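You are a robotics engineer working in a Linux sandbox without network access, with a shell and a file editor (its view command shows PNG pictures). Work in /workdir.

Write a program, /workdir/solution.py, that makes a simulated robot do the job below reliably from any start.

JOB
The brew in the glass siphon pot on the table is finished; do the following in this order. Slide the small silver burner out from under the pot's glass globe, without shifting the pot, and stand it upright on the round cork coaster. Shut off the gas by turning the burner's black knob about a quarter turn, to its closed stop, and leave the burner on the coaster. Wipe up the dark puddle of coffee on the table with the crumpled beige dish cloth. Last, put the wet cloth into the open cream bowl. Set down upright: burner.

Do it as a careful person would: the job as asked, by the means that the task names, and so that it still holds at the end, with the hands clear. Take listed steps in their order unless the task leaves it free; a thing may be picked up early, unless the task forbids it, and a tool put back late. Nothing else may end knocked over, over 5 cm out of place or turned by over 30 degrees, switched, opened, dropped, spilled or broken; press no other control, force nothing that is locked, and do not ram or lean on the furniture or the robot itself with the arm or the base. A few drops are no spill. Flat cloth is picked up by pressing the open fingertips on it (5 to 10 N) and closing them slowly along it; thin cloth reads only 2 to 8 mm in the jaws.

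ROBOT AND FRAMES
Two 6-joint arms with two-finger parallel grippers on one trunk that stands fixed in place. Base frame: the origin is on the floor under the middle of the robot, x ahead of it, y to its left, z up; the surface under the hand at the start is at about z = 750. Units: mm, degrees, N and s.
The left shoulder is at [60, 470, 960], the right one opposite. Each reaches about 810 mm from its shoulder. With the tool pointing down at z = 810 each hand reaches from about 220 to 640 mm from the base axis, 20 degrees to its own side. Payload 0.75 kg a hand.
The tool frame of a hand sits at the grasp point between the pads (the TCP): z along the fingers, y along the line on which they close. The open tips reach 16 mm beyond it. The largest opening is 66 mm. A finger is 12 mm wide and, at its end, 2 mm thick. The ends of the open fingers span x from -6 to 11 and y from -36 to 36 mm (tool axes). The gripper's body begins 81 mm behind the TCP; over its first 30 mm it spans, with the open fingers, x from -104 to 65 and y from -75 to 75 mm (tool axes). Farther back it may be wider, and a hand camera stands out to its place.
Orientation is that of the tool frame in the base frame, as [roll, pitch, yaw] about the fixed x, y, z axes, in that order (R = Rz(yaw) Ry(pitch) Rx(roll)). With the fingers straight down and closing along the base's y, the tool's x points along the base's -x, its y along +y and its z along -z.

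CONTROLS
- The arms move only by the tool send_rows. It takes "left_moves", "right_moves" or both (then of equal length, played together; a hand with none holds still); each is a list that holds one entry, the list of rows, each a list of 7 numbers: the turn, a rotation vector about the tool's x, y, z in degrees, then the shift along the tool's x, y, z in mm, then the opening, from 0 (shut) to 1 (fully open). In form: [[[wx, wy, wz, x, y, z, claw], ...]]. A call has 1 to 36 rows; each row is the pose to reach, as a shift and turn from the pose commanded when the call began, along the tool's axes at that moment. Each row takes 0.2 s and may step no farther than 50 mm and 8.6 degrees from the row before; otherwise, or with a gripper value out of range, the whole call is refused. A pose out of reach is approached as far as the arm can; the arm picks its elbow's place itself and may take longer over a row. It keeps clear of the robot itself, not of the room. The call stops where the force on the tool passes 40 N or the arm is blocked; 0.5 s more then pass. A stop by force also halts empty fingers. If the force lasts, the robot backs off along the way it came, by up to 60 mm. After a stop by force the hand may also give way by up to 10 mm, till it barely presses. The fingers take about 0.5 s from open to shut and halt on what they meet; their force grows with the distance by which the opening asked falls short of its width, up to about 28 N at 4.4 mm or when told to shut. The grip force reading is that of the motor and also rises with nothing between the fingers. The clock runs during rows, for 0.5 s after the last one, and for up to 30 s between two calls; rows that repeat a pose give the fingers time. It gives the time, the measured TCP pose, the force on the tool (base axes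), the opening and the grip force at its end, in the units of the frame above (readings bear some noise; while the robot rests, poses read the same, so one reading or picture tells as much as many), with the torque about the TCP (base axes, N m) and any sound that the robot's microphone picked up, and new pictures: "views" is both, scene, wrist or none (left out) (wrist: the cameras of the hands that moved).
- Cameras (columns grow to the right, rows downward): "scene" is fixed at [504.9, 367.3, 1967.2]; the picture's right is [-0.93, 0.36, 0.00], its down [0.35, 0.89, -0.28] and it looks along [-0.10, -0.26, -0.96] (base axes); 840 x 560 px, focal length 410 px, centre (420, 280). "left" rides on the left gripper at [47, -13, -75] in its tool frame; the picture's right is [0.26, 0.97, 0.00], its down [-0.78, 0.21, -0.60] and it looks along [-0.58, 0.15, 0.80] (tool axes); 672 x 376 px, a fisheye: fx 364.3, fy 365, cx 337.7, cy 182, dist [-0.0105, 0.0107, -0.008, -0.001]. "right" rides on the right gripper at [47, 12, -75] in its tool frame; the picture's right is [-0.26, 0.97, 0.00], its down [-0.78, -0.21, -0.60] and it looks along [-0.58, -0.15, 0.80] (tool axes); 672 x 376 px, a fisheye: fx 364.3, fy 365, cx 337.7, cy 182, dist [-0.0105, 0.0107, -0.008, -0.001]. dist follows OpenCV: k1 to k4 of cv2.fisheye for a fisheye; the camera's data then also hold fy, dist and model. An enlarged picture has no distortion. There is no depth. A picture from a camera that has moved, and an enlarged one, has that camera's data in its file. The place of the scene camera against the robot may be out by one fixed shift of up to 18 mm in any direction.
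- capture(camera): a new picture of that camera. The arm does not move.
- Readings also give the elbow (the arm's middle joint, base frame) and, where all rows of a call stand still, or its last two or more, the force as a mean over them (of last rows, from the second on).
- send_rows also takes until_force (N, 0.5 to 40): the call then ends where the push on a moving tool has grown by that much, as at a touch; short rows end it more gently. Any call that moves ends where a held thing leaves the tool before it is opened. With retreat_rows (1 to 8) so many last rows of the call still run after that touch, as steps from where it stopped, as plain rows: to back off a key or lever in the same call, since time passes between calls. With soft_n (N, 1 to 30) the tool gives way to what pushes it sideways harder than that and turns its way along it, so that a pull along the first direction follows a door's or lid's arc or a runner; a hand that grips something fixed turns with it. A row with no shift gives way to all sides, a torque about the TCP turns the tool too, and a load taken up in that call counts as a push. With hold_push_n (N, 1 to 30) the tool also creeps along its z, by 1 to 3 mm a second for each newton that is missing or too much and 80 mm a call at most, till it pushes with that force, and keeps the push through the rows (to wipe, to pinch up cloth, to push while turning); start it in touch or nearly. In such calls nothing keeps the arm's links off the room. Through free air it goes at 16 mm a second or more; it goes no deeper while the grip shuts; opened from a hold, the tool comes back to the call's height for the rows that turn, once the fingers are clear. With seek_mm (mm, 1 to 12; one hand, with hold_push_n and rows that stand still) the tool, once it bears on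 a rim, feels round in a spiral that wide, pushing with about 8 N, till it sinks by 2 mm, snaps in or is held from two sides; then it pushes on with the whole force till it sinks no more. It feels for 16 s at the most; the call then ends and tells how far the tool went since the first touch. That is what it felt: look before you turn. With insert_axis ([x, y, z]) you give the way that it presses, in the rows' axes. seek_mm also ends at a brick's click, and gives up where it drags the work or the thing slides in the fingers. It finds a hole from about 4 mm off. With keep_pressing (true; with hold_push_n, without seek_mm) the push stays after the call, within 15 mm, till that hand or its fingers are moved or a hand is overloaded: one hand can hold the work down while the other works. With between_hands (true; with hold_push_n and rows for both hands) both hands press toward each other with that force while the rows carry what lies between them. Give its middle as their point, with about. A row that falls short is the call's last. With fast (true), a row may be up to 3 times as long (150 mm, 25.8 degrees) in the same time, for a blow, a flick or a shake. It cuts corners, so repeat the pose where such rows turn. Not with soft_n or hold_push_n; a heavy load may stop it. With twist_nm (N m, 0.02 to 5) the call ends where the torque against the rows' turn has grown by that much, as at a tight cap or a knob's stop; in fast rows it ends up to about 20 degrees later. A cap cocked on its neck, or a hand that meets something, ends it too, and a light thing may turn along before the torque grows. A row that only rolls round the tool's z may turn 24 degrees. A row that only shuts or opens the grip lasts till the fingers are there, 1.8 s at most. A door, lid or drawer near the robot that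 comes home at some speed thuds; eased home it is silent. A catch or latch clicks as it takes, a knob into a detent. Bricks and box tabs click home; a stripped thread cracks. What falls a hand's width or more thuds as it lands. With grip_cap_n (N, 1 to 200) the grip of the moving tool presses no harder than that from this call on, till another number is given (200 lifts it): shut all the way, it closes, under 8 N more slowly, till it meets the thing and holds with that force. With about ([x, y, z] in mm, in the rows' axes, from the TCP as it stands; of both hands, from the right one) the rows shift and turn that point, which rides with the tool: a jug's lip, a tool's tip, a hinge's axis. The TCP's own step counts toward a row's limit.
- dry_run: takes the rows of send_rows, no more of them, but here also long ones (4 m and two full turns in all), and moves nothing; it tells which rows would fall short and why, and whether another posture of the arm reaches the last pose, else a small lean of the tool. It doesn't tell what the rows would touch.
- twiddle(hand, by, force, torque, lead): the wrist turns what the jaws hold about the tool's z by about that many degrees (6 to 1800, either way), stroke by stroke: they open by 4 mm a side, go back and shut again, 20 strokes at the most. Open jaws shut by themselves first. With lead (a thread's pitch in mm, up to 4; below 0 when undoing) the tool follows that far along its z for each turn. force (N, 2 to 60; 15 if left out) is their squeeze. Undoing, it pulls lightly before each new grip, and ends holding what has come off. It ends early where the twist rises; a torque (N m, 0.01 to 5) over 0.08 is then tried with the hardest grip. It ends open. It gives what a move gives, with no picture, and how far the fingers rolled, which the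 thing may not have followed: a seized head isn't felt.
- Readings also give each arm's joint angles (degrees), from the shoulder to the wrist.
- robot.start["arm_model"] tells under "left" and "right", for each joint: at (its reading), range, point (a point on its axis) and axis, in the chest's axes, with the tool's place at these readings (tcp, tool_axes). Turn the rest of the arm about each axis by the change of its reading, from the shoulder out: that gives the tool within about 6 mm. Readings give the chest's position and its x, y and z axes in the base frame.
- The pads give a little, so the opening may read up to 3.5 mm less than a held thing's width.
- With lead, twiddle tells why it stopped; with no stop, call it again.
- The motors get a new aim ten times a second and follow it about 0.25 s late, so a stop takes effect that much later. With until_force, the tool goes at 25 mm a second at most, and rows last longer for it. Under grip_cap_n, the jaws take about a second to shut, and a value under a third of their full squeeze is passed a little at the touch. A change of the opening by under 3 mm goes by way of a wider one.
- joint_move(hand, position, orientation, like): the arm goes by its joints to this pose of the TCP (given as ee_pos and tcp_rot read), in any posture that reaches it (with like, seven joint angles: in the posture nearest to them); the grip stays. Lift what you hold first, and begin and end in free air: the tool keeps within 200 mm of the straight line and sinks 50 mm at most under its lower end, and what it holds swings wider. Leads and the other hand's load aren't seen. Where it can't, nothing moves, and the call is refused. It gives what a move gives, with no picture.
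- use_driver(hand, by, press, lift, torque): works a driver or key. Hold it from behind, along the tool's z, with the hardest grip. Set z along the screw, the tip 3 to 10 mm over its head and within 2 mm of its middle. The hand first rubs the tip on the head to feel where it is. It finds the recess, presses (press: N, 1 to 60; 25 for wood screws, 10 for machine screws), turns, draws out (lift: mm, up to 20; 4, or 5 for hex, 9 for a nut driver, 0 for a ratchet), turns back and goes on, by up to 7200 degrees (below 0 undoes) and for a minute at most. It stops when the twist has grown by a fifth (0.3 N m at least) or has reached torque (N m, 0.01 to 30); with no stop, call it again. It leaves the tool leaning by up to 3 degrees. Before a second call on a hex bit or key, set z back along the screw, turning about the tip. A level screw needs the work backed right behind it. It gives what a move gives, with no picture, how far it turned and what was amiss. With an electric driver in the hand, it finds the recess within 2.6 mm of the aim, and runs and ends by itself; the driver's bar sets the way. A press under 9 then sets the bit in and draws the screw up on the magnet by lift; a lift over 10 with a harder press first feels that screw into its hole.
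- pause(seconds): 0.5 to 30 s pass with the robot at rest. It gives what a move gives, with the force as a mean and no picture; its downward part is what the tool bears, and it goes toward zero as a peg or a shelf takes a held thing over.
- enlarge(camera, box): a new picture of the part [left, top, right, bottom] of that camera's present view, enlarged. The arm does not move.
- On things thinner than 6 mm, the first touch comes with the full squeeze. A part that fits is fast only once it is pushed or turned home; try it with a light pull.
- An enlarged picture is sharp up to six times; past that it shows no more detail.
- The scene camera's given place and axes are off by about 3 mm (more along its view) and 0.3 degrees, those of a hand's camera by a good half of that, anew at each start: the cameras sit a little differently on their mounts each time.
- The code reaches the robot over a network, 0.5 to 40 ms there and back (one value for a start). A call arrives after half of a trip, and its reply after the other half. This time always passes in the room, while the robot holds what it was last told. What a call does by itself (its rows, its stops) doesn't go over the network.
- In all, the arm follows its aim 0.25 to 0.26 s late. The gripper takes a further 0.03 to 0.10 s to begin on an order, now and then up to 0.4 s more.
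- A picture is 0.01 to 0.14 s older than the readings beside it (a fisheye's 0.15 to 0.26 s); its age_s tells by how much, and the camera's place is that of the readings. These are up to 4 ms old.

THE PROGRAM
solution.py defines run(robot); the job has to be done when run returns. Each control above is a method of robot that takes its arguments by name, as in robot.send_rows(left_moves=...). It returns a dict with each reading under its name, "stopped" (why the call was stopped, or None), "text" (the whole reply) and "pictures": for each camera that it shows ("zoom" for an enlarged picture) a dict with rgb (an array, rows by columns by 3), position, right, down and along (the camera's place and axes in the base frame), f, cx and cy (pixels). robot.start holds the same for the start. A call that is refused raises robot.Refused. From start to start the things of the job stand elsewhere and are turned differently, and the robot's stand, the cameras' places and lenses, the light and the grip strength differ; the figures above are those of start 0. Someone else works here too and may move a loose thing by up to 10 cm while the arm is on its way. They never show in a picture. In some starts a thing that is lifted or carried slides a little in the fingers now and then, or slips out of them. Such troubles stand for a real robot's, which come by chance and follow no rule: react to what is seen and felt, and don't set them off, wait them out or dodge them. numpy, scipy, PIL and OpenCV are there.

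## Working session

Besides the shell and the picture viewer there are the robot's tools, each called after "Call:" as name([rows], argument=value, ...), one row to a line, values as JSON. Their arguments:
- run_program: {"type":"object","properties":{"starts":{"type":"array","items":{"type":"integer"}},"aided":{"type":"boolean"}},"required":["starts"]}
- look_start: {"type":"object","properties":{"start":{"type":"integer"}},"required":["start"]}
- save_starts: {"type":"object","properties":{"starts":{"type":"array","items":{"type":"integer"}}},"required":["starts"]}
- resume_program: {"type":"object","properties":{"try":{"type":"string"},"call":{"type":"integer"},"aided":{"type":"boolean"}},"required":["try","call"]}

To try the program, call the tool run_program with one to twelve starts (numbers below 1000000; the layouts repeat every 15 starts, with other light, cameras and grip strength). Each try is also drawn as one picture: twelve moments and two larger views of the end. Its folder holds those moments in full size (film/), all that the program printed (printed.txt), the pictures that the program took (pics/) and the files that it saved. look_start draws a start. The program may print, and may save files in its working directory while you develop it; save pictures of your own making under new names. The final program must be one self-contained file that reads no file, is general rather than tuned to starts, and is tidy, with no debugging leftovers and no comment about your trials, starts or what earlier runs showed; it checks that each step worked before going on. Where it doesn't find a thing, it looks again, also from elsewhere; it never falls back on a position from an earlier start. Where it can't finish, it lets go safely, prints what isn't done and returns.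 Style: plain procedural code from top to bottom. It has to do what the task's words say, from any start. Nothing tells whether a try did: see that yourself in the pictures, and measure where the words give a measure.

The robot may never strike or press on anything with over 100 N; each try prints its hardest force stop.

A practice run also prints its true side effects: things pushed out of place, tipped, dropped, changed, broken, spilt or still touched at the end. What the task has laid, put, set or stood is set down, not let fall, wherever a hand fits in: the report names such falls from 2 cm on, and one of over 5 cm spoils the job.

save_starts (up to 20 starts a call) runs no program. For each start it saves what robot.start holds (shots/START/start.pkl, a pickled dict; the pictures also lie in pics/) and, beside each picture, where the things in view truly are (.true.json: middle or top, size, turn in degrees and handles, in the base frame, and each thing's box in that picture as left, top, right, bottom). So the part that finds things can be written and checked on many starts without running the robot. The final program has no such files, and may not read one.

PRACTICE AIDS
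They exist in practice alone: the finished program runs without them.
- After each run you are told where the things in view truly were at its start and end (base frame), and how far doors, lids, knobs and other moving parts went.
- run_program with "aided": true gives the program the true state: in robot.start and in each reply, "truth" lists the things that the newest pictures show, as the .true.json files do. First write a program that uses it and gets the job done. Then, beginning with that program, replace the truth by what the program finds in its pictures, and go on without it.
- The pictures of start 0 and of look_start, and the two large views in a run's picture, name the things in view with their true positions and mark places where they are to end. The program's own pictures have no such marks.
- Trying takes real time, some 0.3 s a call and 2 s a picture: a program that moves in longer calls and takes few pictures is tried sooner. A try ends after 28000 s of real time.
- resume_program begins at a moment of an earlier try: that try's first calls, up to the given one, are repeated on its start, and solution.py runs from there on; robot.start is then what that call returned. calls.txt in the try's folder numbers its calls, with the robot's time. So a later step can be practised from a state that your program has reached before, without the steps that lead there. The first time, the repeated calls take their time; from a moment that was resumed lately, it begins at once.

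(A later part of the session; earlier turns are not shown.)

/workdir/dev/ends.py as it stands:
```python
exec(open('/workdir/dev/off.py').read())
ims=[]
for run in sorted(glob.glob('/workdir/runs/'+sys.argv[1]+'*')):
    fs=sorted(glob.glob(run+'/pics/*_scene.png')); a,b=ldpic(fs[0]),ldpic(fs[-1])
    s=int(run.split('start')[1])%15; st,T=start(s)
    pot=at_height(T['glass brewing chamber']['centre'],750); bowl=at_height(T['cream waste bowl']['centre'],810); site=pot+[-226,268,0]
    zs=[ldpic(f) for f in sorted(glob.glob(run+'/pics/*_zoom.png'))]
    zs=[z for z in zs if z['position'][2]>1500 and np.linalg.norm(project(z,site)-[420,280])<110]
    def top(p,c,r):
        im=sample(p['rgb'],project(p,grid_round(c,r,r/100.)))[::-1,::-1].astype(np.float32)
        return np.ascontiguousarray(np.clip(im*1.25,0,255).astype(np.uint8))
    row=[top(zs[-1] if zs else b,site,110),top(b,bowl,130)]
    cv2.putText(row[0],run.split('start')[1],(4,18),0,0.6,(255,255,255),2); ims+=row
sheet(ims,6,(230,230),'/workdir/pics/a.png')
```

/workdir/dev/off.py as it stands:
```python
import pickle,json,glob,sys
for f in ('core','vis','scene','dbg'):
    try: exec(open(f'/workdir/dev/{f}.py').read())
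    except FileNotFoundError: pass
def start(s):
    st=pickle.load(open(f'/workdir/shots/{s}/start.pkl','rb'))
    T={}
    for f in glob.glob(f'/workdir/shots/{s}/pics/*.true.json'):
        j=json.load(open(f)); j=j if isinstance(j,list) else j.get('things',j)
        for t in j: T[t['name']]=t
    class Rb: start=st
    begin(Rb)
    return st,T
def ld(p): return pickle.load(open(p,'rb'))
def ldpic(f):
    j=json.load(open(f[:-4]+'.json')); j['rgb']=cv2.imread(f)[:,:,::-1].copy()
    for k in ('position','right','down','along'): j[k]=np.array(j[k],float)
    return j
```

Call:
run_program(starts=[60000,78192,79708,81224,82740,84256,85772,87288,88804,90320,91836,93352])

```text
start 60000: the program ran to its end; ended at 321 s after 197 calls; force stops 0; side effects: none; picture: runs/046_start60000/film.png
truly, at the start (base frame, mm): butane burner middle [530.0, 30.0, 792.0], turned -180.0 degrees; coaster middle [347.0, -11.0, 753.0], turned -107.0 degrees; gas knob middle [530.0, 67.0, 789.0], turned to 90.0 degrees (shut 0.0, open 120.0); beige dish cloth middle [496.0, 389.0, 761.0], its own corners [[521.0, 366.0, 753.0], [459.0, 255.0, 754.0], [369.0, 473.0, 754.0], [605.0, 488.0, 755.0]], 68% lying open; cream waste bowl middle [405.0, 573.0, 784.0], turned 5.0 degrees; glass brewing chamber middle [530.0, 30.0, 979.0], turned 180.0 degrees; igniter button middle [530.0, -3.0, 795.0], slid to -0.0 (shut 0.0, open 4.0); glass siphon pot middle [554.0, 30.0, 850.0], turned 180.0 degrees; paper towel middle [421.0, -233.0, 753.0], its own corners [[538.0, -204.0, 752.0], [342.0, -155.0, 760.0], [311.0, -265.0, 751.0], [514.0, -315.0, 751.0]], 93% lying open; bamboo stirring paddle middle [477.0, -246.0, 772.0], turned 142.0 degrees; black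 chamber stand middle [438.0, -264.0, 786.0], turned -180.0 degrees; black coffee scoop middle [370.0, -330.0, 756.0], turned 142.0 degrees; smoked plastic grounds cup middle [259.0, -321.0, 778.0], turned 172.0 degrees
truly, at the end (base frame, mm): butane burner middle [353.0, -4.0, 798.0], turned -169.0 degrees; coaster middle [350.0, -7.0, 753.0], turned -107.0 degrees; gas knob middle [346.0, 33.0, 795.0], turned to -0.0 degrees (shut 0.0, open 120.0); beige dish cloth middle [405.0, 577.0, 789.0], its own corners [[426.0, 563.0, 761.0], [372.0, 579.0, 763.0], [383.0, 564.0, 761.0], [418.0, 602.0, 761.0]], 17% lying open; cream waste bowl middle [405.0, 573.0, 784.0], turned 5.0 degrees; black chamber stand middle [438.0, -264.0, 786.0], turned -180.0 degrees; black coffee scoop middle [370.0, -330.0, 756.0], turned 142.0 degrees; bamboo stirring paddle middle [477.0, -246.0, 772.0], turned 142.0 degrees; paper towel middle [421.0, -233.0, 753.0], its own corners [[538.0, -204.0, 752.0], [342.0, -155.0, 760.0], [311.0, -265.0, 751.0], [514.0, -315.0, 751.0]], 93% lying open; smoked plastic grounds cup middle [259.0, -321.0, 778.0], turned 172.0 degrees; igniter button middle [360.0, -36.0, 801.0], slid to -0.0 (shut 0.0, open 4.0); glass brewing chamber middle [530.0, 30.0, 979.0], turned 180.0 degrees
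truly, parts that move: gas knob turns from 0 (shut) to 120 (open) degrees: 90 at the start, -0 to 90 on the way, -0 at the end; igniter button slides from 0 (shut) to 4 (open) mm: -0 at the start, -0 to -0 on the way, -0 at the end
The job is done.

start 78192: the program ran to its end; ended at 374 s after 225 calls; force stops 0; side effects: none; picture: runs/046_start78192/film.png
truly, at the start (base frame, mm): butane burner middle [530.0, 30.0, 792.0], turned -180.0 degrees; coaster middle [236.0, -112.0, 753.0], turned 73.0 degrees; beige dish cloth middle [496.0, 389.0, 761.0], its own corners [[521.0, 366.0, 753.0], [459.0, 255.0, 754.0], [369.0, 473.0, 754.0], [605.0, 488.0, 755.0]], 68% lying open; cream waste bowl middle [358.0, 599.0, 784.0], turned 66.0 degrees; glass brewing chamber middle [530.0, 30.0, 979.0], turned 180.0 degrees; paper towel middle [421.0, -233.0, 753.0], its own corners [[538.0, -204.0, 752.0], [342.0, -155.0, 760.0], [311.0, -265.0, 751.0], [514.0, -315.0, 751.0]], 93% lying open; bamboo stirring paddle middle [477.0, -246.0, 772.0], turned 142.0 degrees; black chamber stand middle [438.0, -264.0, 786.0], turned -180.0 degrees; igniter button middle [530.0, -3.0, 795.0], slid to -0.0 (shut 0.0, open 4.0); glass siphon pot middle [554.0, 30.0, 850.0], turned 180.0 degrees; black coffee scoop middle [370.0, -330.0, 756.0], turned 142.0 degrees; smoked plastic grounds cup middle [259.0, -321.0, 778.0], turned 172.0 degrees
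truly, at the end (base frame, mm): butane burner middle [244.0, -114.0, 798.0], turned 143.0 degrees; coaster middle [237.0, -114.0, 753.0], turned 72.0 degrees; gas knob middle [267.0, -84.0, 795.0], turned to -0.0 degrees (shut 0.0, open 120.0); beige dish cloth middle [360.0, 611.0, 793.0], its own corners [[341.0, 603.0, 761.0], [338.0, 607.0, 761.0], [292.0, 588.0, 819.0], [362.0, 614.0, 765.0]], 18% lying open; cream waste bowl middle [358.0, 599.0, 784.0], turned 66.0 degrees; black chamber stand middle [438.0, -264.0, 786.0], turned -180.0 degrees; black coffee scoop middle [370.0, -330.0, 756.0], turned 142.0 degrees; bamboo stirring paddle middle [477.0, -246.0, 772.0], turned 142.0 degrees; paper towel middle [421.0, -233.0, 753.0], its own corners [[538.0, -204.0, 752.0], [342.0, -155.0, 760.0], [311.0, -265.0, 751.0], [514.0, -315.0, 751.0]], 93% lying open; smoked plastic grounds cup middle [259.0, -321.0, 778.0], turned 172.0 degrees; igniter button middle [225.0, -141.0, 801.0], slid to -0.0 (shut 0.0, open 4.0); glass brewing chamber middle [530.0, 30.0, 979.0], turned 180.0 degrees
truly, parts that move: igniter button slides from 0 (shut) to 4 (open) mm: -0 at the start, -0 to -0 on the way, -0 at the end; gas knob turns from 0 (shut) to 120 (open) degrees: 90 at the start, -0 to 90 on the way, -0 at the end
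The job is done.

start 79708: the program ran to its end; ended at 326 s after 196 calls; force stops 0; side effects: none; picture: runs/046_start79708/film.png
truly, at the start (base frame, mm): butane burner middle [580.0, 30.0, 792.0], turned 180.0 degrees; coaster middle [365.0, -7.0, 753.0], turned 39.0 degrees; gas knob middle [580.0, 67.0, 789.0], turned to 90.0 degrees (shut 0.0, open 120.0); beige dish cloth middle [545.0, 389.0, 761.0], its own corners [[572.0, 366.0, 753.0], [509.0, 255.0, 754.0], [424.0, 462.0, 772.0], [652.0, 489.0, 755.0]], 68% lying open; cream waste bowl middle [407.0, 517.0, 784.0], turned 3.0 degrees; glass brewing chamber middle [580.0, 30.0, 979.0], turned 180.0 degrees; glass siphon pot middle [604.0, 30.0, 850.0], turned 180.0 degrees; paper towel middle [471.0, -234.0, 753.0], its own corners [[588.0, -204.0, 752.0], [392.0, -155.0, 760.0], [360.0, -265.0, 751.0], [564.0, -315.0, 751.0]], 93% lying open; igniter button middle [580.0, -3.0, 795.0], slid to -0.0 (shut 0.0, open 4.0); smoked plastic grounds cup middle [309.0, -321.0, 778.0], turned 172.0 degrees; black chamber stand middle [488.0, -264.0, 786.0], turned 180.0 degrees; bamboo stirring paddle middle [527.0, -246.0, 772.0], turned 142.0 degrees; black coffee scoop middle [420.0, -330.0, 756.0], turned 142.0 degrees
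truly, at the end (base frame, mm): butane burner middle [366.0, 2.0, 798.0], turned -159.0 degrees; coaster middle [364.0, -1.0, 753.0], turned 40.0 degrees; gas knob middle [353.0, 37.0, 795.0], turned to -0.0 degrees (shut 0.0, open 120.0); beige dish cloth middle [409.0, 520.0, 791.0], its own corners [[404.0, 485.0, 761.0], [375.0, 511.0, 762.0], [405.0, 540.0, 761.0], [408.0, 544.0, 761.0]], 19% lying open; cream waste bowl middle [407.0, 517.0, 784.0], turned 3.0 degrees; black coffee scoop middle [420.0, -330.0, 756.0], turned 142.0 degrees; black chamber stand middle [488.0, -264.0, 786.0], turned 180.0 degrees; smoked plastic grounds cup middle [309.0, -321.0, 778.0], turned 172.0 degrees; bamboo stirring paddle middle [527.0, -246.0, 772.0], turned 142.0 degrees; paper towel middle [471.0, -234.0, 753.0], its own corners [[588.0, -204.0, 752.0], [392.0, -155.0, 760.0], [360.0, -265.0, 751.0], [564.0, -315.0, 751.0]], 93% lying open; igniter button middle [378.0, -29.0, 801.0], slid to -0.0 (shut 0.0, open 4.0); glass brewing chamber middle [580.0, 30.0, 979.0], turned 180.0 degrees
truly, parts that move: gas knob turns from 0 (shut) to 120 (open) degrees: 90 at the start, -0 to 90 on the way, -0 at the end; igniter button slides from 0 (shut) to 4 (open) mm: -0 at the start, -0 to -0 on the way, -0 at the end
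The job is done.

start 81224: the program ran to its end; ended at 364 s after 221 calls; force stops 0; side effects: none; picture: runs/046_start81224/film.png
truly, at the start (base frame, mm): butane burner middle [580.0, 30.0, 792.0], turned -180.0 degrees; coaster middle [267.0, -107.0, 753.0], turned -131.0 degrees; gas knob middle [580.0, 67.0, 789.0], turned to 90.0 degrees (shut 0.0, open 120.0); beige dish cloth middle [546.0, 389.0, 761.0], its own corners [[571.0, 366.0, 753.0], [509.0, 255.0, 754.0], [419.0, 473.0, 754.0], [655.0, 488.0, 755.0]], 68% lying open; cream waste bowl middle [269.0, 564.0, 784.0], turned -92.0 degrees; glass brewing chamber middle [580.0, 30.0, 979.0], turned 180.0 degrees; smoked plastic grounds cup middle [309.0, -321.0, 778.0], turned 172.0 degrees; paper towel middle [471.0, -233.0, 753.0], its own corners [[588.0, -204.0, 752.0], [392.0, -155.0, 760.0], [361.0, -265.0, 751.0], [564.0, -315.0, 751.0]], 93% lying open; igniter button middle [580.0, -3.0, 795.0], slid to -0.0 (shut 0.0, open 4.0); glass siphon pot middle [604.0, 30.0, 850.0], turned 180.0 degrees; black coffee scoop middle [420.0, -330.0, 756.0], turned 142.0 degrees; black chamber stand middle [488.0, -264.0, 786.0], turned -180.0 degrees; bamboo stirring paddle middle [527.0, -246.0, 772.0], turned 142.0 degrees
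truly, at the end (base frame, mm): butane burner middle [272.0, -104.0, 798.0], turned 153.0 degrees; coaster middle [270.0, -105.0, 753.0], turned -133.0 degrees; gas knob middle [290.0, -71.0, 795.0], turned to -0.0 degrees (shut 0.0, open 120.0); beige dish cloth middle [270.0, 573.0, 791.0], its own corners [[309.0, 553.0, 770.0], [246.0, 542.0, 761.0], [236.0, 584.0, 767.0], [270.0, 589.0, 761.0]], 17% lying open; cream waste bowl middle [269.0, 564.0, 784.0], turned -92.0 degrees; black coffee scoop middle [420.0, -330.0, 756.0], turned 142.0 degrees; black chamber stand middle [488.0, -264.0, 786.0], turned -180.0 degrees; smoked plastic grounds cup middle [309.0, -321.0, 778.0], turned 172.0 degrees; bamboo stirring paddle middle [527.0, -246.0, 772.0], turned 142.0 degrees; paper towel middle [471.0, -233.0, 753.0], its own corners [[588.0, -204.0, 752.0], [392.0, -155.0, 760.0], [361.0, -265.0, 751.0], [564.0, -315.0, 751.0]], 93% lying open; igniter button middle [257.0, -133.0, 801.0], slid to -0.0 (shut 0.0, open 4.0)
truly, parts that move: gas knob turns from 0 (shut) to 120 (open) degrees: 90 at the start, -0 to 90 on the way, -0 at the end; igniter button slides from 0 (shut) to 4 (open) mm: -0 at the start, -0 to -0 on the way, -0 at the end
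The job is done.

start 82740: the program ran to its end; ended at 311 s after 189 calls; force stops 0; side effects: none; picture: runs/046_start82740/film.png
truly, at the start (base frame, mm): butane burner middle [530.0, 30.0, 792.0], turned 180.0 degrees; coaster middle [347.0, -11.0, 753.0], turned -107.0 degrees; gas knob middle [530.0, 67.0, 789.0], turned to 90.0 degrees (shut 0.0, open 120.0); beige dish cloth middle [496.0, 388.0, 761.0], its own corners [[522.0, 366.0, 753.0], [460.0, 255.0, 754.0], [369.0, 473.0, 754.0], [605.0, 487.0, 755.0]], 68% lying open; cream waste bowl middle [405.0, 573.0, 784.0], turned 5.0 degrees; glass brewing chamber middle [530.0, 30.0, 979.0], turned 180.0 degrees; glass siphon pot middle [554.0, 30.0, 850.0], turned 180.0 degrees; igniter button middle [530.0, -3.0, 795.0], slid to -0.0 (shut 0.0, open 4.0); paper towel middle [421.0, -234.0, 753.0], its own corners [[538.0, -204.0, 752.0], [342.0, -155.0, 760.0], [310.0, -265.0, 751.0], [514.0, -315.0, 751.0]], 93% lying open; bamboo stirring paddle middle [477.0, -246.0, 772.0], turned 142.0 degrees; black chamber stand middle [438.0, -264.0, 786.0], turned 180.0 degrees; smoked plastic grounds cup middle [259.0, -321.0, 778.0], turned 172.0 degrees; black coffee scoop middle [370.0, -330.0, 756.0], turned 142.0 degrees
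truly, at the end (base frame, mm): butane burner middle [349.0, -1.0, 798.0], turned -166.0 degrees; coaster middle [346.0, -3.0, 753.0], turned -106.0 degrees; gas knob middle [340.0, 36.0, 795.0], turned to -0.0 degrees (shut 0.0, open 120.0); beige dish cloth middle [403.0, 582.0, 790.0], its own corners [[409.0, 565.0, 761.0], [377.0, 554.0, 763.0], [400.0, 608.0, 766.0], [411.0, 603.0, 761.0]], 18% lying open; cream waste bowl middle [405.0, 573.0, 784.0], turned 5.0 degrees; black chamber stand middle [438.0, -264.0, 786.0], turned 180.0 degrees; black coffee scoop middle [370.0, -330.0, 756.0], turned 142.0 degrees; bamboo stirring paddle middle [477.0, -246.0, 772.0], turned 142.0 degrees; paper towel middle [421.0, -234.0, 753.0], its own corners [[538.0, -204.0, 752.0], [342.0, -155.0, 760.0], [310.0, -265.0, 751.0], [514.0, -315.0, 751.0]], 93% lying open; smoked plastic grounds cup middle [259.0, -321.0, 778.0], turned 172.0 degrees; igniter button middle [357.0, -33.0, 801.0], slid to -0.0 (shut 0.0, open 4.0); glass brewing chamber middle [530.0, 30.0, 979.0], turned 180.0 degrees
truly, parts that move: gas knob turns from 0 (shut) to 120 (open) degrees: 90 at the start, -0 to 90 on the way, -0 at the end; igniter button slides from 0 (shut) to 4 (open) mm: -0 at the start, -0 to -0 on the way, -0 at the end
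The job is done.

start 84256: the program ran to its end; ended at 310 s after 186 calls; force stops 0; side effects: none; picture: runs/046_start84256/film.png
truly, at the start (base frame, mm): butane burner middle [580.0, -20.0, 792.0], turned -180.0 degrees; coaster middle [419.0, -97.0, 753.0], turned -51.0 degrees; gas knob middle [580.0, 17.0, 789.0], turned to 90.0 degrees (shut 0.0, open 120.0); beige dish cloth middle [546.0, 339.0, 761.0], its own corners [[571.0, 316.0, 753.0], [509.0, 205.0, 754.0], [419.0, 423.0, 754.0], [655.0, 438.0, 755.0]], 68% lying open; cream waste bowl middle [287.0, 493.0, 784.0], turned -166.0 degrees; glass brewing chamber middle [580.0, -20.0, 979.0], turned 180.0 degrees; smoked plastic grounds cup middle [309.0, -371.0, 778.0], turned 172.0 degrees; paper towel middle [471.0, -283.0, 753.0], its own corners [[588.0, -254.0, 752.0], [392.0, -205.0, 760.0], [361.0, -315.0, 751.0], [564.0, -365.0, 751.0]], 93% lying open; black chamber stand middle [488.0, -314.0, 786.0], turned -180.0 degrees; bamboo stirring paddle middle [527.0, -296.0, 772.0], turned 142.0 degrees; igniter button middle [580.0, -53.0, 795.0], slid to -0.0 (shut 0.0, open 4.0); black coffee scoop middle [420.0, -380.0, 756.0], turned 142.0 degrees; glass siphon pot middle [604.0, -20.0, 850.0], turned 180.0 degrees
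truly, at the end (base frame, mm): butane burner middle [415.0, -92.0, 798.0], turned -150.0 degrees; coaster middle [417.0, -96.0, 753.0], turned -52.0 degrees; gas knob middle [396.0, -60.0, 795.0], turned to -0.0 degrees (shut 0.0, open 120.0); beige dish cloth middle [288.0, 487.0, 790.0], its own corners [[271.0, 467.0, 761.0], [264.0, 472.0, 760.0], [260.0, 529.0, 775.0], [297.0, 517.0, 760.0]], 17% lying open; cream waste bowl middle [287.0, 493.0, 784.0], turned -165.0 degrees; black coffee scoop middle [420.0, -380.0, 756.0], turned 142.0 degrees; black chamber stand middle [488.0, -314.0, 786.0], turned -180.0 degrees; bamboo stirring paddle middle [527.0, -296.0, 772.0], turned 142.0 degrees; smoked plastic grounds cup middle [309.0, -371.0, 778.0], turned 172.0 degrees; paper towel middle [471.0, -283.0, 753.0], its own corners [[588.0, -254.0, 752.0], [392.0, -205.0, 760.0], [361.0, -315.0, 751.0], [564.0, -365.0, 751.0]], 93% lying open; igniter button middle [432.0, -121.0, 801.0], slid to -0.0 (shut 0.0, open 4.0); glass brewing chamber middle [580.0, -20.0, 979.0], turned 180.0 degrees
truly, parts that move: gas knob turns from 0 (shut) to 120 (open) degrees: 90 at the start, -0 to 90 on the way, -0 at the end; igniter button slides from 0 (shut) to 4 (open) mm: -0 at the start, -0 to -0 on the way, -0 at the end
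The job is done.

start 85772: the program ran to its end; ended at 294 s after 179 calls; force stops 0; side effects: none; picture: runs/046_start85772/film.png
truly, at the start (base frame, mm): butane burner middle [530.0, 30.0, 792.0], turned -180.0 degrees; coaster middle [389.0, 6.0, 753.0], turned -73.0 degrees; beige dish cloth middle [496.0, 389.0, 761.0], its own corners [[521.0, 366.0, 753.0], [459.0, 255.0, 754.0], [369.0, 473.0, 754.0], [605.0, 488.0, 755.0]], 68% lying open; cream waste bowl middle [302.0, 542.0, 784.0], turned 4.0 degrees; glass brewing chamber middle [530.0, 30.0, 979.0], turned 180.0 degrees; glass siphon pot middle [554.0, 30.0, 850.0], turned 180.0 degrees; igniter button middle [530.0, -3.0, 795.0], slid to -0.0 (shut 0.0, open 4.0); paper towel middle [421.0, -233.0, 753.0], its own corners [[538.0, -204.0, 752.0], [342.0, -155.0, 760.0], [311.0, -265.0, 751.0], [514.0, -315.0, 751.0]], 93% lying open; bamboo stirring paddle middle [477.0, -246.0, 772.0], turned 142.0 degrees; black chamber stand middle [438.0, -264.0, 786.0], turned -180.0 degrees; smoked plastic grounds cup middle [259.0, -321.0, 778.0], turned 172.0 degrees; black coffee scoop middle [370.0, -330.0, 756.0], turned 142.0 degrees
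truly, at the end (base frame, mm): butane burner middle [391.0, 11.0, 798.0], turned -147.0 degrees; coaster middle [390.0, 8.0, 753.0], turned -73.0 degrees; gas knob middle [371.0, 42.0, 795.0], turned to -0.0 degrees (shut 0.0, open 120.0); beige dish cloth middle [307.0, 547.0, 789.0], its own corners [[292.0, 526.0, 761.0], [270.0, 545.0, 761.0], [238.0, 514.0, 825.0], [326.0, 570.0, 766.0]], 20% lying open; cream waste bowl middle [302.0, 542.0, 784.0], turned 4.0 degrees; black chamber stand middle [438.0, -264.0, 786.0], turned -180.0 degrees; black coffee scoop middle [370.0, -330.0, 756.0], turned 142.0 degrees; bamboo stirring paddle middle [477.0, -246.0, 772.0], turned 142.0 degrees; paper towel middle [421.0, -233.0, 753.0], its own corners [[538.0, -204.0, 752.0], [342.0, -155.0, 760.0], [311.0, -265.0, 751.0], [514.0, -315.0, 751.0]], 93% lying open; smoked plastic grounds cup middle [259.0, -321.0, 778.0], turned 172.0 degrees; igniter button middle [408.0, -17.0, 801.0], slid to -0.0 (shut 0.0, open 4.0); glass brewing chamber middle [530.0, 30.0, 979.0], turned 180.0 degrees
truly, parts that move: igniter button slides from 0 (shut) to 4 (open) mm: -0 at the start, -0 to -0 on the way, -0 at the end; gas knob turns from 0 (shut) to 120 (open) degrees: 90 at the start, -0 to 90 on the way, -0 at the end
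The job is done.

start 87288: the program ran to its end; ended at 402 s after 249 calls; force stops 0; side effects: none; picture: runs/046_start87288/film.png
truly, at the start (base frame, mm): butane burner middle [530.0, 30.0, 792.0], turned 180.0 degrees; coaster middle [262.0, -79.0, 753.0], turned 7.0 degrees; gas knob middle [530.0, 67.0, 789.0], turned to 90.0 degrees (shut 0.0, open 120.0); beige dish cloth middle [496.0, 388.0, 761.0], its own corners [[522.0, 366.0, 753.0], [460.0, 255.0, 754.0], [369.0, 473.0, 754.0], [605.0, 487.0, 755.0]], 68% lying open; cream waste bowl middle [330.0, 669.0, 784.0], turned 87.0 degrees; glass brewing chamber middle [530.0, 30.0, 979.0], turned 180.0 degrees; paper towel middle [421.0, -234.0, 753.0], its own corners [[538.0, -204.0, 752.0], [342.0, -155.0, 760.0], [310.0, -265.0, 751.0], [514.0, -315.0, 751.0]], 93% lying open; igniter button middle [530.0, -3.0, 795.0], slid to -0.0 (shut 0.0, open 4.0); glass siphon pot middle [554.0, 30.0, 850.0], turned 180.0 degrees; bamboo stirring paddle middle [477.0, -246.0, 772.0], turned 142.0 degrees; black chamber stand middle [438.0, -264.0, 786.0], turned 180.0 degrees; black coffee scoop middle [370.0, -330.0, 756.0], turned 142.0 degrees; smoked plastic grounds cup middle [259.0, -321.0, 778.0], turned 172.0 degrees
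truly, at the end (base frame, mm): butane burner middle [260.0, -72.0, 798.0], turned 159.0 degrees; coaster middle [257.0, -75.0, 753.0], turned 6.0 degrees; gas knob middle [274.0, -37.0, 795.0], turned to -0.0 degrees (shut 0.0, open 120.0); beige dish cloth middle [334.0, 652.0, 792.0], its own corners [[340.0, 661.0, 761.0], [307.0, 651.0, 760.0], [339.0, 626.0, 771.0], [342.0, 692.0, 762.0]], 19% lying open; cream waste bowl middle [330.0, 669.0, 784.0], turned 87.0 degrees; black chamber stand middle [438.0, -264.0, 786.0], turned 180.0 degrees; black coffee scoop middle [370.0, -330.0, 756.0], turned 142.0 degrees; bamboo stirring paddle middle [477.0, -246.0, 772.0], turned 142.0 degrees; paper towel middle [421.0, -234.0, 753.0], its own corners [[538.0, -204.0, 752.0], [342.0, -155.0, 760.0], [310.0, -265.0, 751.0], [514.0, -315.0, 751.0]], 93% lying open; smoked plastic grounds cup middle [259.0, -321.0, 778.0], turned 172.0 degrees; igniter button middle [249.0, -103.0, 801.0], slid to -0.0 (shut 0.0, open 4.0); glass brewing chamber middle [530.0, 30.0, 979.0], turned 180.0 degrees
truly, parts that move: gas knob turns from 0 (shut) to 120 (open) degrees: 90 at the start, -0 to 90 on the way, -0 at the end; igniter button slides from 0 (shut) to 4 (open) mm: -0 at the start, -0 to -0 on the way, -0 at the end
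The job is done.

start 88804: the program ran to its end; ended at 421 s after 258 calls; force stops 0; side effects: none; picture: runs/046_start88804/film.png
truly, at the start (base frame, mm): butane burner middle [530.0, 80.0, 792.0], turned 180.0 degrees; coaster middle [312.0, 4.0, 753.0], turned -139.0 degrees; beige dish cloth middle [496.0, 438.0, 761.0], its own corners [[522.0, 416.0, 753.0], [460.0, 305.0, 754.0], [369.0, 523.0, 754.0], [605.0, 537.0, 755.0]], 68% lying open; cream waste bowl middle [358.0, 684.0, 784.0], turned 120.0 degrees; glass brewing chamber middle [530.0, 80.0, 979.0], turned 180.0 degrees; glass siphon pot middle [554.0, 80.0, 850.0], turned 180.0 degrees; igniter button middle [530.0, 47.0, 795.0], slid to -0.0 (shut 0.0, open 4.0); paper towel middle [421.0, -184.0, 753.0], its own corners [[538.0, -154.0, 752.0], [342.0, -105.0, 760.0], [311.0, -215.0, 751.0], [514.0, -265.0, 751.0]], 93% lying open; bamboo stirring paddle middle [477.0, -196.0, 772.0], turned 142.0 degrees; black chamber stand middle [438.0, -214.0, 786.0], turned 180.0 degrees; black coffee scoop middle [370.0, -280.0, 756.0], turned 142.0 degrees; smoked plastic grounds cup middle [259.0, -271.0, 778.0], turned 172.0 degrees
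truly, at the end (base frame, mm): butane burner middle [310.0, 0.0, 798.0], turned 176.0 degrees; coaster middle [313.0, 0.0, 753.0], turned -139.0 degrees; gas knob middle [312.0, 38.0, 795.0], turned to 0.0 degrees (shut 0.0, open 120.0); beige dish cloth middle [366.0, 689.0, 789.0], its own corners [[362.0, 687.0, 761.0], [334.0, 662.0, 762.0], [294.0, 666.0, 813.0], [361.0, 694.0, 761.0]], 18% lying open; cream waste bowl middle [358.0, 684.0, 784.0], turned 120.0 degrees; black coffee scoop middle [370.0, -280.0, 756.0], turned 142.0 degrees; black chamber stand middle [438.0, -214.0, 786.0], turned 180.0 degrees; bamboo stirring paddle middle [477.0, -196.0, 772.0], turned 142.0 degrees; smoked plastic grounds cup middle [259.0, -271.0, 778.0], turned 172.0 degrees; paper towel middle [421.0, -184.0, 753.0], its own corners [[538.0, -154.0, 752.0], [342.0, -105.0, 760.0], [311.0, -215.0, 751.0], [514.0, -265.0, 751.0]], 93% lying open; igniter button middle [308.0, -32.0, 801.0], slid to -0.0 (shut 0.0, open 4.0); glass brewing chamber middle [530.0, 80.0, 979.0], turned 180.0 degrees
truly, parts that move: igniter button slides from 0 (shut) to 4 (open) mm: -0 at the start, -0 to -0 on the way, -0 at the end; gas knob turns from 0 (shut) to 120 (open) degrees: 90 at the start, -0 to 90 on the way, 0 at the end
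The job is done.

start 90320: the program ran to its end; ended at 374 s after 221 calls; force stops 0; side effects: none; picture: runs/046_start90320/film.png
truly, at the start (base frame, mm): butane burner middle [580.0, 80.0, 792.0], turned 180.0 degrees; coaster middle [289.0, 31.0, 753.0], turned 161.0 degrees; gas knob middle [580.0, 117.0, 789.0], turned to 90.0 degrees (shut 0.0, open 120.0); beige dish cloth middle [546.0, 438.0, 761.0], its own corners [[572.0, 416.0, 753.0], [510.0, 305.0, 754.0], [419.0, 523.0, 754.0], [655.0, 537.0, 755.0]], 68% lying open; cream waste bowl middle [340.0, 602.0, 784.0], turned 67.0 degrees; glass brewing chamber middle [580.0, 80.0, 979.0], turned 180.0 degrees; igniter button middle [580.0, 47.0, 795.0], slid to -0.0 (shut 0.0, open 4.0); paper towel middle [471.0, -184.0, 753.0], its own corners [[588.0, -154.0, 752.0], [392.0, -105.0, 760.0], [361.0, -215.0, 751.0], [564.0, -265.0, 751.0]], 93% lying open; glass siphon pot middle [604.0, 80.0, 850.0], turned 180.0 degrees; bamboo stirring paddle middle [527.0, -196.0, 772.0], turned 142.0 degrees; black chamber stand middle [488.0, -214.0, 786.0], turned 180.0 degrees; smoked plastic grounds cup middle [309.0, -271.0, 778.0], turned 172.0 degrees; black coffee scoop middle [420.0, -280.0, 756.0], turned 142.0 degrees
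truly, at the end (base frame, mm): butane burner middle [294.0, 28.0, 798.0], turned 166.0 degrees; coaster middle [293.0, 29.0, 753.0], turned 159.0 degrees; gas knob middle [303.0, 64.0, 795.0], turned to 0.2 degrees (shut 0.0, open 120.0); beige dish cloth middle [343.0, 602.0, 790.0], its own corners [[367.0, 553.0, 785.0], [310.0, 596.0, 761.0], [283.0, 624.0, 799.0], [360.0, 621.0, 760.0]], 20% lying open; cream waste bowl middle [340.0, 602.0, 784.0], turned 67.0 degrees; black coffee scoop middle [420.0, -280.0, 756.0], turned 142.0 degrees; black chamber stand middle [488.0, -214.0, 786.0], turned 180.0 degrees; smoked plastic grounds cup middle [309.0, -271.0, 778.0], turned 172.0 degrees; bamboo stirring paddle middle [527.0, -196.0, 772.0], turned 142.0 degrees; paper towel middle [471.0, -184.0, 753.0], its own corners [[588.0, -154.0, 752.0], [392.0, -105.0, 760.0], [361.0, -215.0, 751.0], [564.0, -265.0, 751.0]], 93% lying open; igniter button middle [286.0, -4.0, 801.0], slid to -0.0 (shut 0.0, open 4.0)
truly, parts that move: gas knob turns from 0 (shut) to 120 (open) degrees: 90 at the start, 0.1 to 90 on the way, 0.2 at the end; igniter button slides from 0 (shut) to 4 (open) mm: -0 at the start, -0 to -0 on the way, -0 at the end
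The job is done.

start 91836: the program ran to its end; ended at 404 s after 241 calls; force stops 0; side effects: none; picture: runs/046_start91836/film.png
truly, at the start (base frame, mm): butane burner middle [580.0, -20.0, 792.0], turned 180.0 degrees; coaster middle [262.0, -116.0, 753.0], turned -44.0 degrees; gas knob middle [580.0, 17.0, 789.0], turned to 90.0 degrees (shut 0.0, open 120.0); beige dish cloth middle [546.0, 338.0, 761.0], its own corners [[571.0, 316.0, 753.0], [510.0, 205.0, 754.0], [419.0, 423.0, 754.0], [655.0, 437.0, 755.0]], 68% lying open; cream waste bowl middle [264.0, 542.0, 784.0], turned 2.0 degrees; glass brewing chamber middle [580.0, -20.0, 979.0], turned 180.0 degrees; glass siphon pot middle [604.0, -20.0, 850.0], turned 180.0 degrees; paper towel middle [471.0, -284.0, 753.0], its own corners [[588.0, -254.0, 752.0], [392.0, -205.0, 760.0], [360.0, -315.0, 751.0], [564.0, -365.0, 751.0]], 93% lying open; smoked plastic grounds cup middle [309.0, -371.0, 778.0], turned 172.0 degrees; igniter button middle [580.0, -53.0, 795.0], slid to -0.0 (shut 0.0, open 4.0); black chamber stand middle [488.0, -314.0, 786.0], turned 180.0 degrees; bamboo stirring paddle middle [527.0, -296.0, 772.0], turned 142.0 degrees; black coffee scoop middle [420.0, -380.0, 756.0], turned 142.0 degrees
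truly, at the end (base frame, mm): butane burner middle [259.0, -125.0, 798.0], turned 150.0 degrees; coaster middle [257.0, -125.0, 753.0], turned -43.0 degrees; gas knob middle [277.0, -93.0, 795.0], turned to -0.0 degrees (shut 0.0, open 120.0); beige dish cloth middle [277.0, 546.0, 791.0], its own corners [[295.0, 511.0, 772.0], [255.0, 571.0, 773.0], [203.0, 524.0, 807.0], [264.0, 563.0, 760.0]], 20% lying open; cream waste bowl middle [264.0, 542.0, 784.0], turned 2.0 degrees; black coffee scoop middle [420.0, -380.0, 756.0], turned 142.0 degrees; black chamber stand middle [488.0, -314.0, 786.0], turned 180.0 degrees; bamboo stirring paddle middle [527.0, -296.0, 772.0], turned 142.0 degrees; smoked plastic grounds cup middle [309.0, -371.0, 778.0], turned 172.0 degrees; paper towel middle [471.0, -284.0, 753.0], its own corners [[588.0, -254.0, 752.0], [392.0, -205.0, 760.0], [360.0, -315.0, 751.0], [564.0, -365.0, 751.0]], 93% lying open; igniter button middle [242.0, -154.0, 801.0], slid to -0.0 (shut 0.0, open 4.0); glass brewing chamber middle [580.0, -20.0, 979.0], turned 180.0 degrees
truly, parts that move: gas knob turns from 0 (shut) to 120 (open) degrees: 90 at the start, -0 to 90 on the way, -0 at the end; igniter button slides from 0 (shut) to 4 (open) mm: -0 at the start, -0 to -0 on the way, -0 at the end
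The job is done.

start 93352: the program ran to its end; ended at 321 s after 187 calls; force stops 0; side effects: none; picture: runs/046_start93352/film.png
truly, at the start (base frame, mm): butane burner middle [580.0, 30.0, 792.0], turned -180.0 degrees; coaster middle [438.0, -20.0, 753.0], turned 125.0 degrees; beige dish cloth middle [546.0, 389.0, 761.0], its own corners [[571.0, 366.0, 753.0], [509.0, 255.0, 754.0], [419.0, 473.0, 754.0], [655.0, 488.0, 755.0]], 68% lying open; cream waste bowl middle [259.0, 548.0, 784.0], turned 75.0 degrees; glass brewing chamber middle [580.0, 30.0, 979.0], turned 180.0 degrees; paper towel middle [471.0, -233.0, 753.0], its own corners [[588.0, -204.0, 752.0], [392.0, -155.0, 760.0], [361.0, -265.0, 751.0], [564.0, -315.0, 751.0]], 93% lying open; smoked plastic grounds cup middle [309.0, -321.0, 778.0], turned 172.0 degrees; black chamber stand middle [488.0, -264.0, 786.0], turned -180.0 degrees; bamboo stirring paddle middle [527.0, -246.0, 772.0], turned 142.0 degrees; black coffee scoop middle [420.0, -330.0, 756.0], turned 142.0 degrees; igniter button middle [580.0, -3.0, 795.0], slid to -0.0 (shut 0.0, open 4.0); glass siphon pot middle [604.0, 30.0, 850.0], turned 180.0 degrees
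truly, at the end (base frame, mm): butane burner middle [438.0, -12.0, 798.0], turned -144.0 degrees; coaster middle [440.0, -15.0, 753.0], turned 124.0 degrees; gas knob middle [416.0, 18.0, 795.0], turned to 0.0 degrees (shut 0.0, open 120.0); beige dish cloth middle [259.0, 566.0, 792.0], its own corners [[255.0, 575.0, 761.0], [237.0, 586.0, 769.0], [231.0, 535.0, 761.0], [274.0, 572.0, 768.0]], 18% lying open; cream waste bowl middle [258.0, 551.0, 784.0], turned 75.0 degrees; black coffee scoop middle [420.0, -330.0, 756.0], turned 142.0 degrees; black chamber stand middle [488.0, -264.0, 786.0], turned -180.0 degrees; smoked plastic grounds cup middle [309.0, -321.0, 778.0], turned 172.0 degrees; bamboo stirring paddle middle [527.0, -246.0, 772.0], turned 142.0 degrees; paper towel middle [471.0, -233.0, 753.0], its own corners [[588.0, -204.0, 752.0], [392.0, -155.0, 760.0], [361.0, -265.0, 751.0], [564.0, -315.0, 751.0]], 93% lying open; igniter button middle [457.0, -39.0, 801.0], slid to -0.0 (shut 0.0, open 4.0)
truly, parts that move: igniter button slides from 0 (shut) to 4 (open) mm: -0 at the start, -0 to -0 on the way, -0 at the end; gas knob turns from 0 (shut) to 120 (open) degrees: 90 at the start, -0 to 90 on the way, 0 at the end
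The job is done.
```

```bash
cd /workdir; cmp solution.py dev/final_candidate6.py && cmp solution.py runs/046_start93352/solution.py && echo "same file as tested"; python3 dev/ends.py 046; grep -nE "open\(|pickle|truth|runs/|shots/|debug|start [0-9]|trial" solution.py; grep -n "print(" solution.py; awk 'length>130' solution.py | wc -l; head -22 solution.py
python3 - <<'EOF'
import glob,json
for run in sorted(glob.glob('/workdir/runs/046_*')):
    pics=sorted(glob.glob(run+'/pics/*.json')); calls=[l.split() for l in open(run+'/calls.txt') if l.strip()]
    names=[c[3] for c in calls]
    seq=''.join({'send_rows':'s','joint_move':'J','enlarge':'e','capture':'C','dry_run':''}.get(n,'?') for n in names)
    print(run[-5:],seq)
EOF
```

```text
same file as tested
1607:        print("The job is done.")
1609:        print("Stopping: %s. Not done: %s." % (trouble, "; ".join(to_do)))
1613:            print("The hands could not be drawn clear: %s." % trouble)
0
"""Clear up after a siphon brew: burner onto the coaster, gas off, puddle wiped up, cloth into the bowl.

The scene camera finds the things and checks each step. The arms' readings are too coarse for the burner's head and
knob, so there a hand's camera matches the burner's outline and the hand is steered by that. The right hand moves the
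burner; the left hand turns the knob and works the cloth. Units are mm, degrees and N, in the robot's base frame.
"""
import cv2
import numpy as np
from scipy.optimize import least_squares
from scipy.spatial import ConvexHull
from scipy.spatial.transform import Rotation

TABLE = 750.0
JOINTS = [0, 1, 3, 4, 5, 6]
UP = np.array([0.0, 0.0, 1.0])
SHOULDER = {"left": np.array([60.0, 470.0, 960.0]), "right": np.array([60.0, -470.0, 960.0])}
state = {}


class GiveUp(Exception):
    """The job cannot be carried on."""

60000 eeJJCeCeJsesessssssessessssssssCsesesssssssssseJJsseseesssssesssesssssseesssesssssesssssseessJeCsCsCssCssssssssssssssssssssssssssssssssessssssssssssssssesssesesessssssssJCee
78192 eeJJCeCeJsesssessssessssssessssssssCsssssssssssseJseesesessesessCsesesssssssseJJsseseessesesssssseessssesesssssseessJeCsCsCssCssssssssssssssssssssssssssssssssesssssssssssssssesssesesessssssssJCee
79708 eeJJCeCeJsesssssesessssssesessssssssCsesessssssssseJJsseseesesssesssssseesssssesesssssseessJeCsCsCssCsssssssssssssssssssssssssssssssssessssssssssssssssesssesesessssssssJCee
81224 eeJJCeCeJsesssessssssessessssssssCssssssssssssseJseesesesessCsesesssssssssseJJsseseesessesssssseessessssesssssseessJeCsCsCssCssssssssssssssssssssssssssssssessssssssssssssesssesesessssssssJCee
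82740 eeJJCeCeJsessesesessssssssCsesessssssssssseJJsseseessssessssesssssseessssessesssssseessJeCsCsCssCsssssssssssssssssssssssssssssssesssssssssssssssesssesesessssssssJCee
84256 eeJJCeCeJsesssesesessssessssssssCsessesssssssssseJJsseseesessesssssseesessesssssseessJeCsCsCssCssssssssssssssssssssssssssssssesssssssssssssssesssesesessssssssJCee
85772 eeJJCeCeJsessesesessssssssCsesesssssssseJJsseseessesesssssseessessesssssseessJeCsCsCssCsssssssssssssssssssssssssssssssesssssssssssssssesssesesessssssssJCee
87288 eeJJCeCeJsessssssessssessssessessssssssCsssssssssssssseJseessssssesesesssssessCsesssessssssssssseJJsseseessessssssesssssseesessesssssseessJeCsCsCssCsssssssssssssssssssssssssssssssssessssssssssssssssesssesesessssssssJCee
88804 eeJJCeCeJsessssssessssesssssessssssssCsssssssssssssseJseessssesssesssssessCsssessssssssseJJsseseesessesssssseessessssssesssesssssseessJeCsCsCssCsssssssssssssssssssssssssssssssessssssssssssssesssesesessssssssJCessssssssssssssssJCee
90320 eeJJCeCeJsesssssesessessssssssCsssssssssseJseessesessssessCssessssssssseJJsseseesessesssssseesssessssssesssssseessJeCsCsCssCssssssssssssssssssssssssssssssssesssssssssssssssesssesesessssssssJCee
91836 eeJJCeCeJsesssessssessssessssssssCsssssssssssseJseessessesessCssesesssssssssseJJsseseessesesssssseessessesssssseessJeCsCsCssCsssssssssssssssssssssssssssssessssssssssssssssesssesesessssssssJCessssssssssssssssJCee
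93352 eeJJCeCeJsessesesessssssssCsesesssssssssseJJsseseessssesesssssseessessesssssseessJeCsCsCssCsssssssssssssssssssssssssssssssssesssssssssssssssssesssesesessssssssJCee
```

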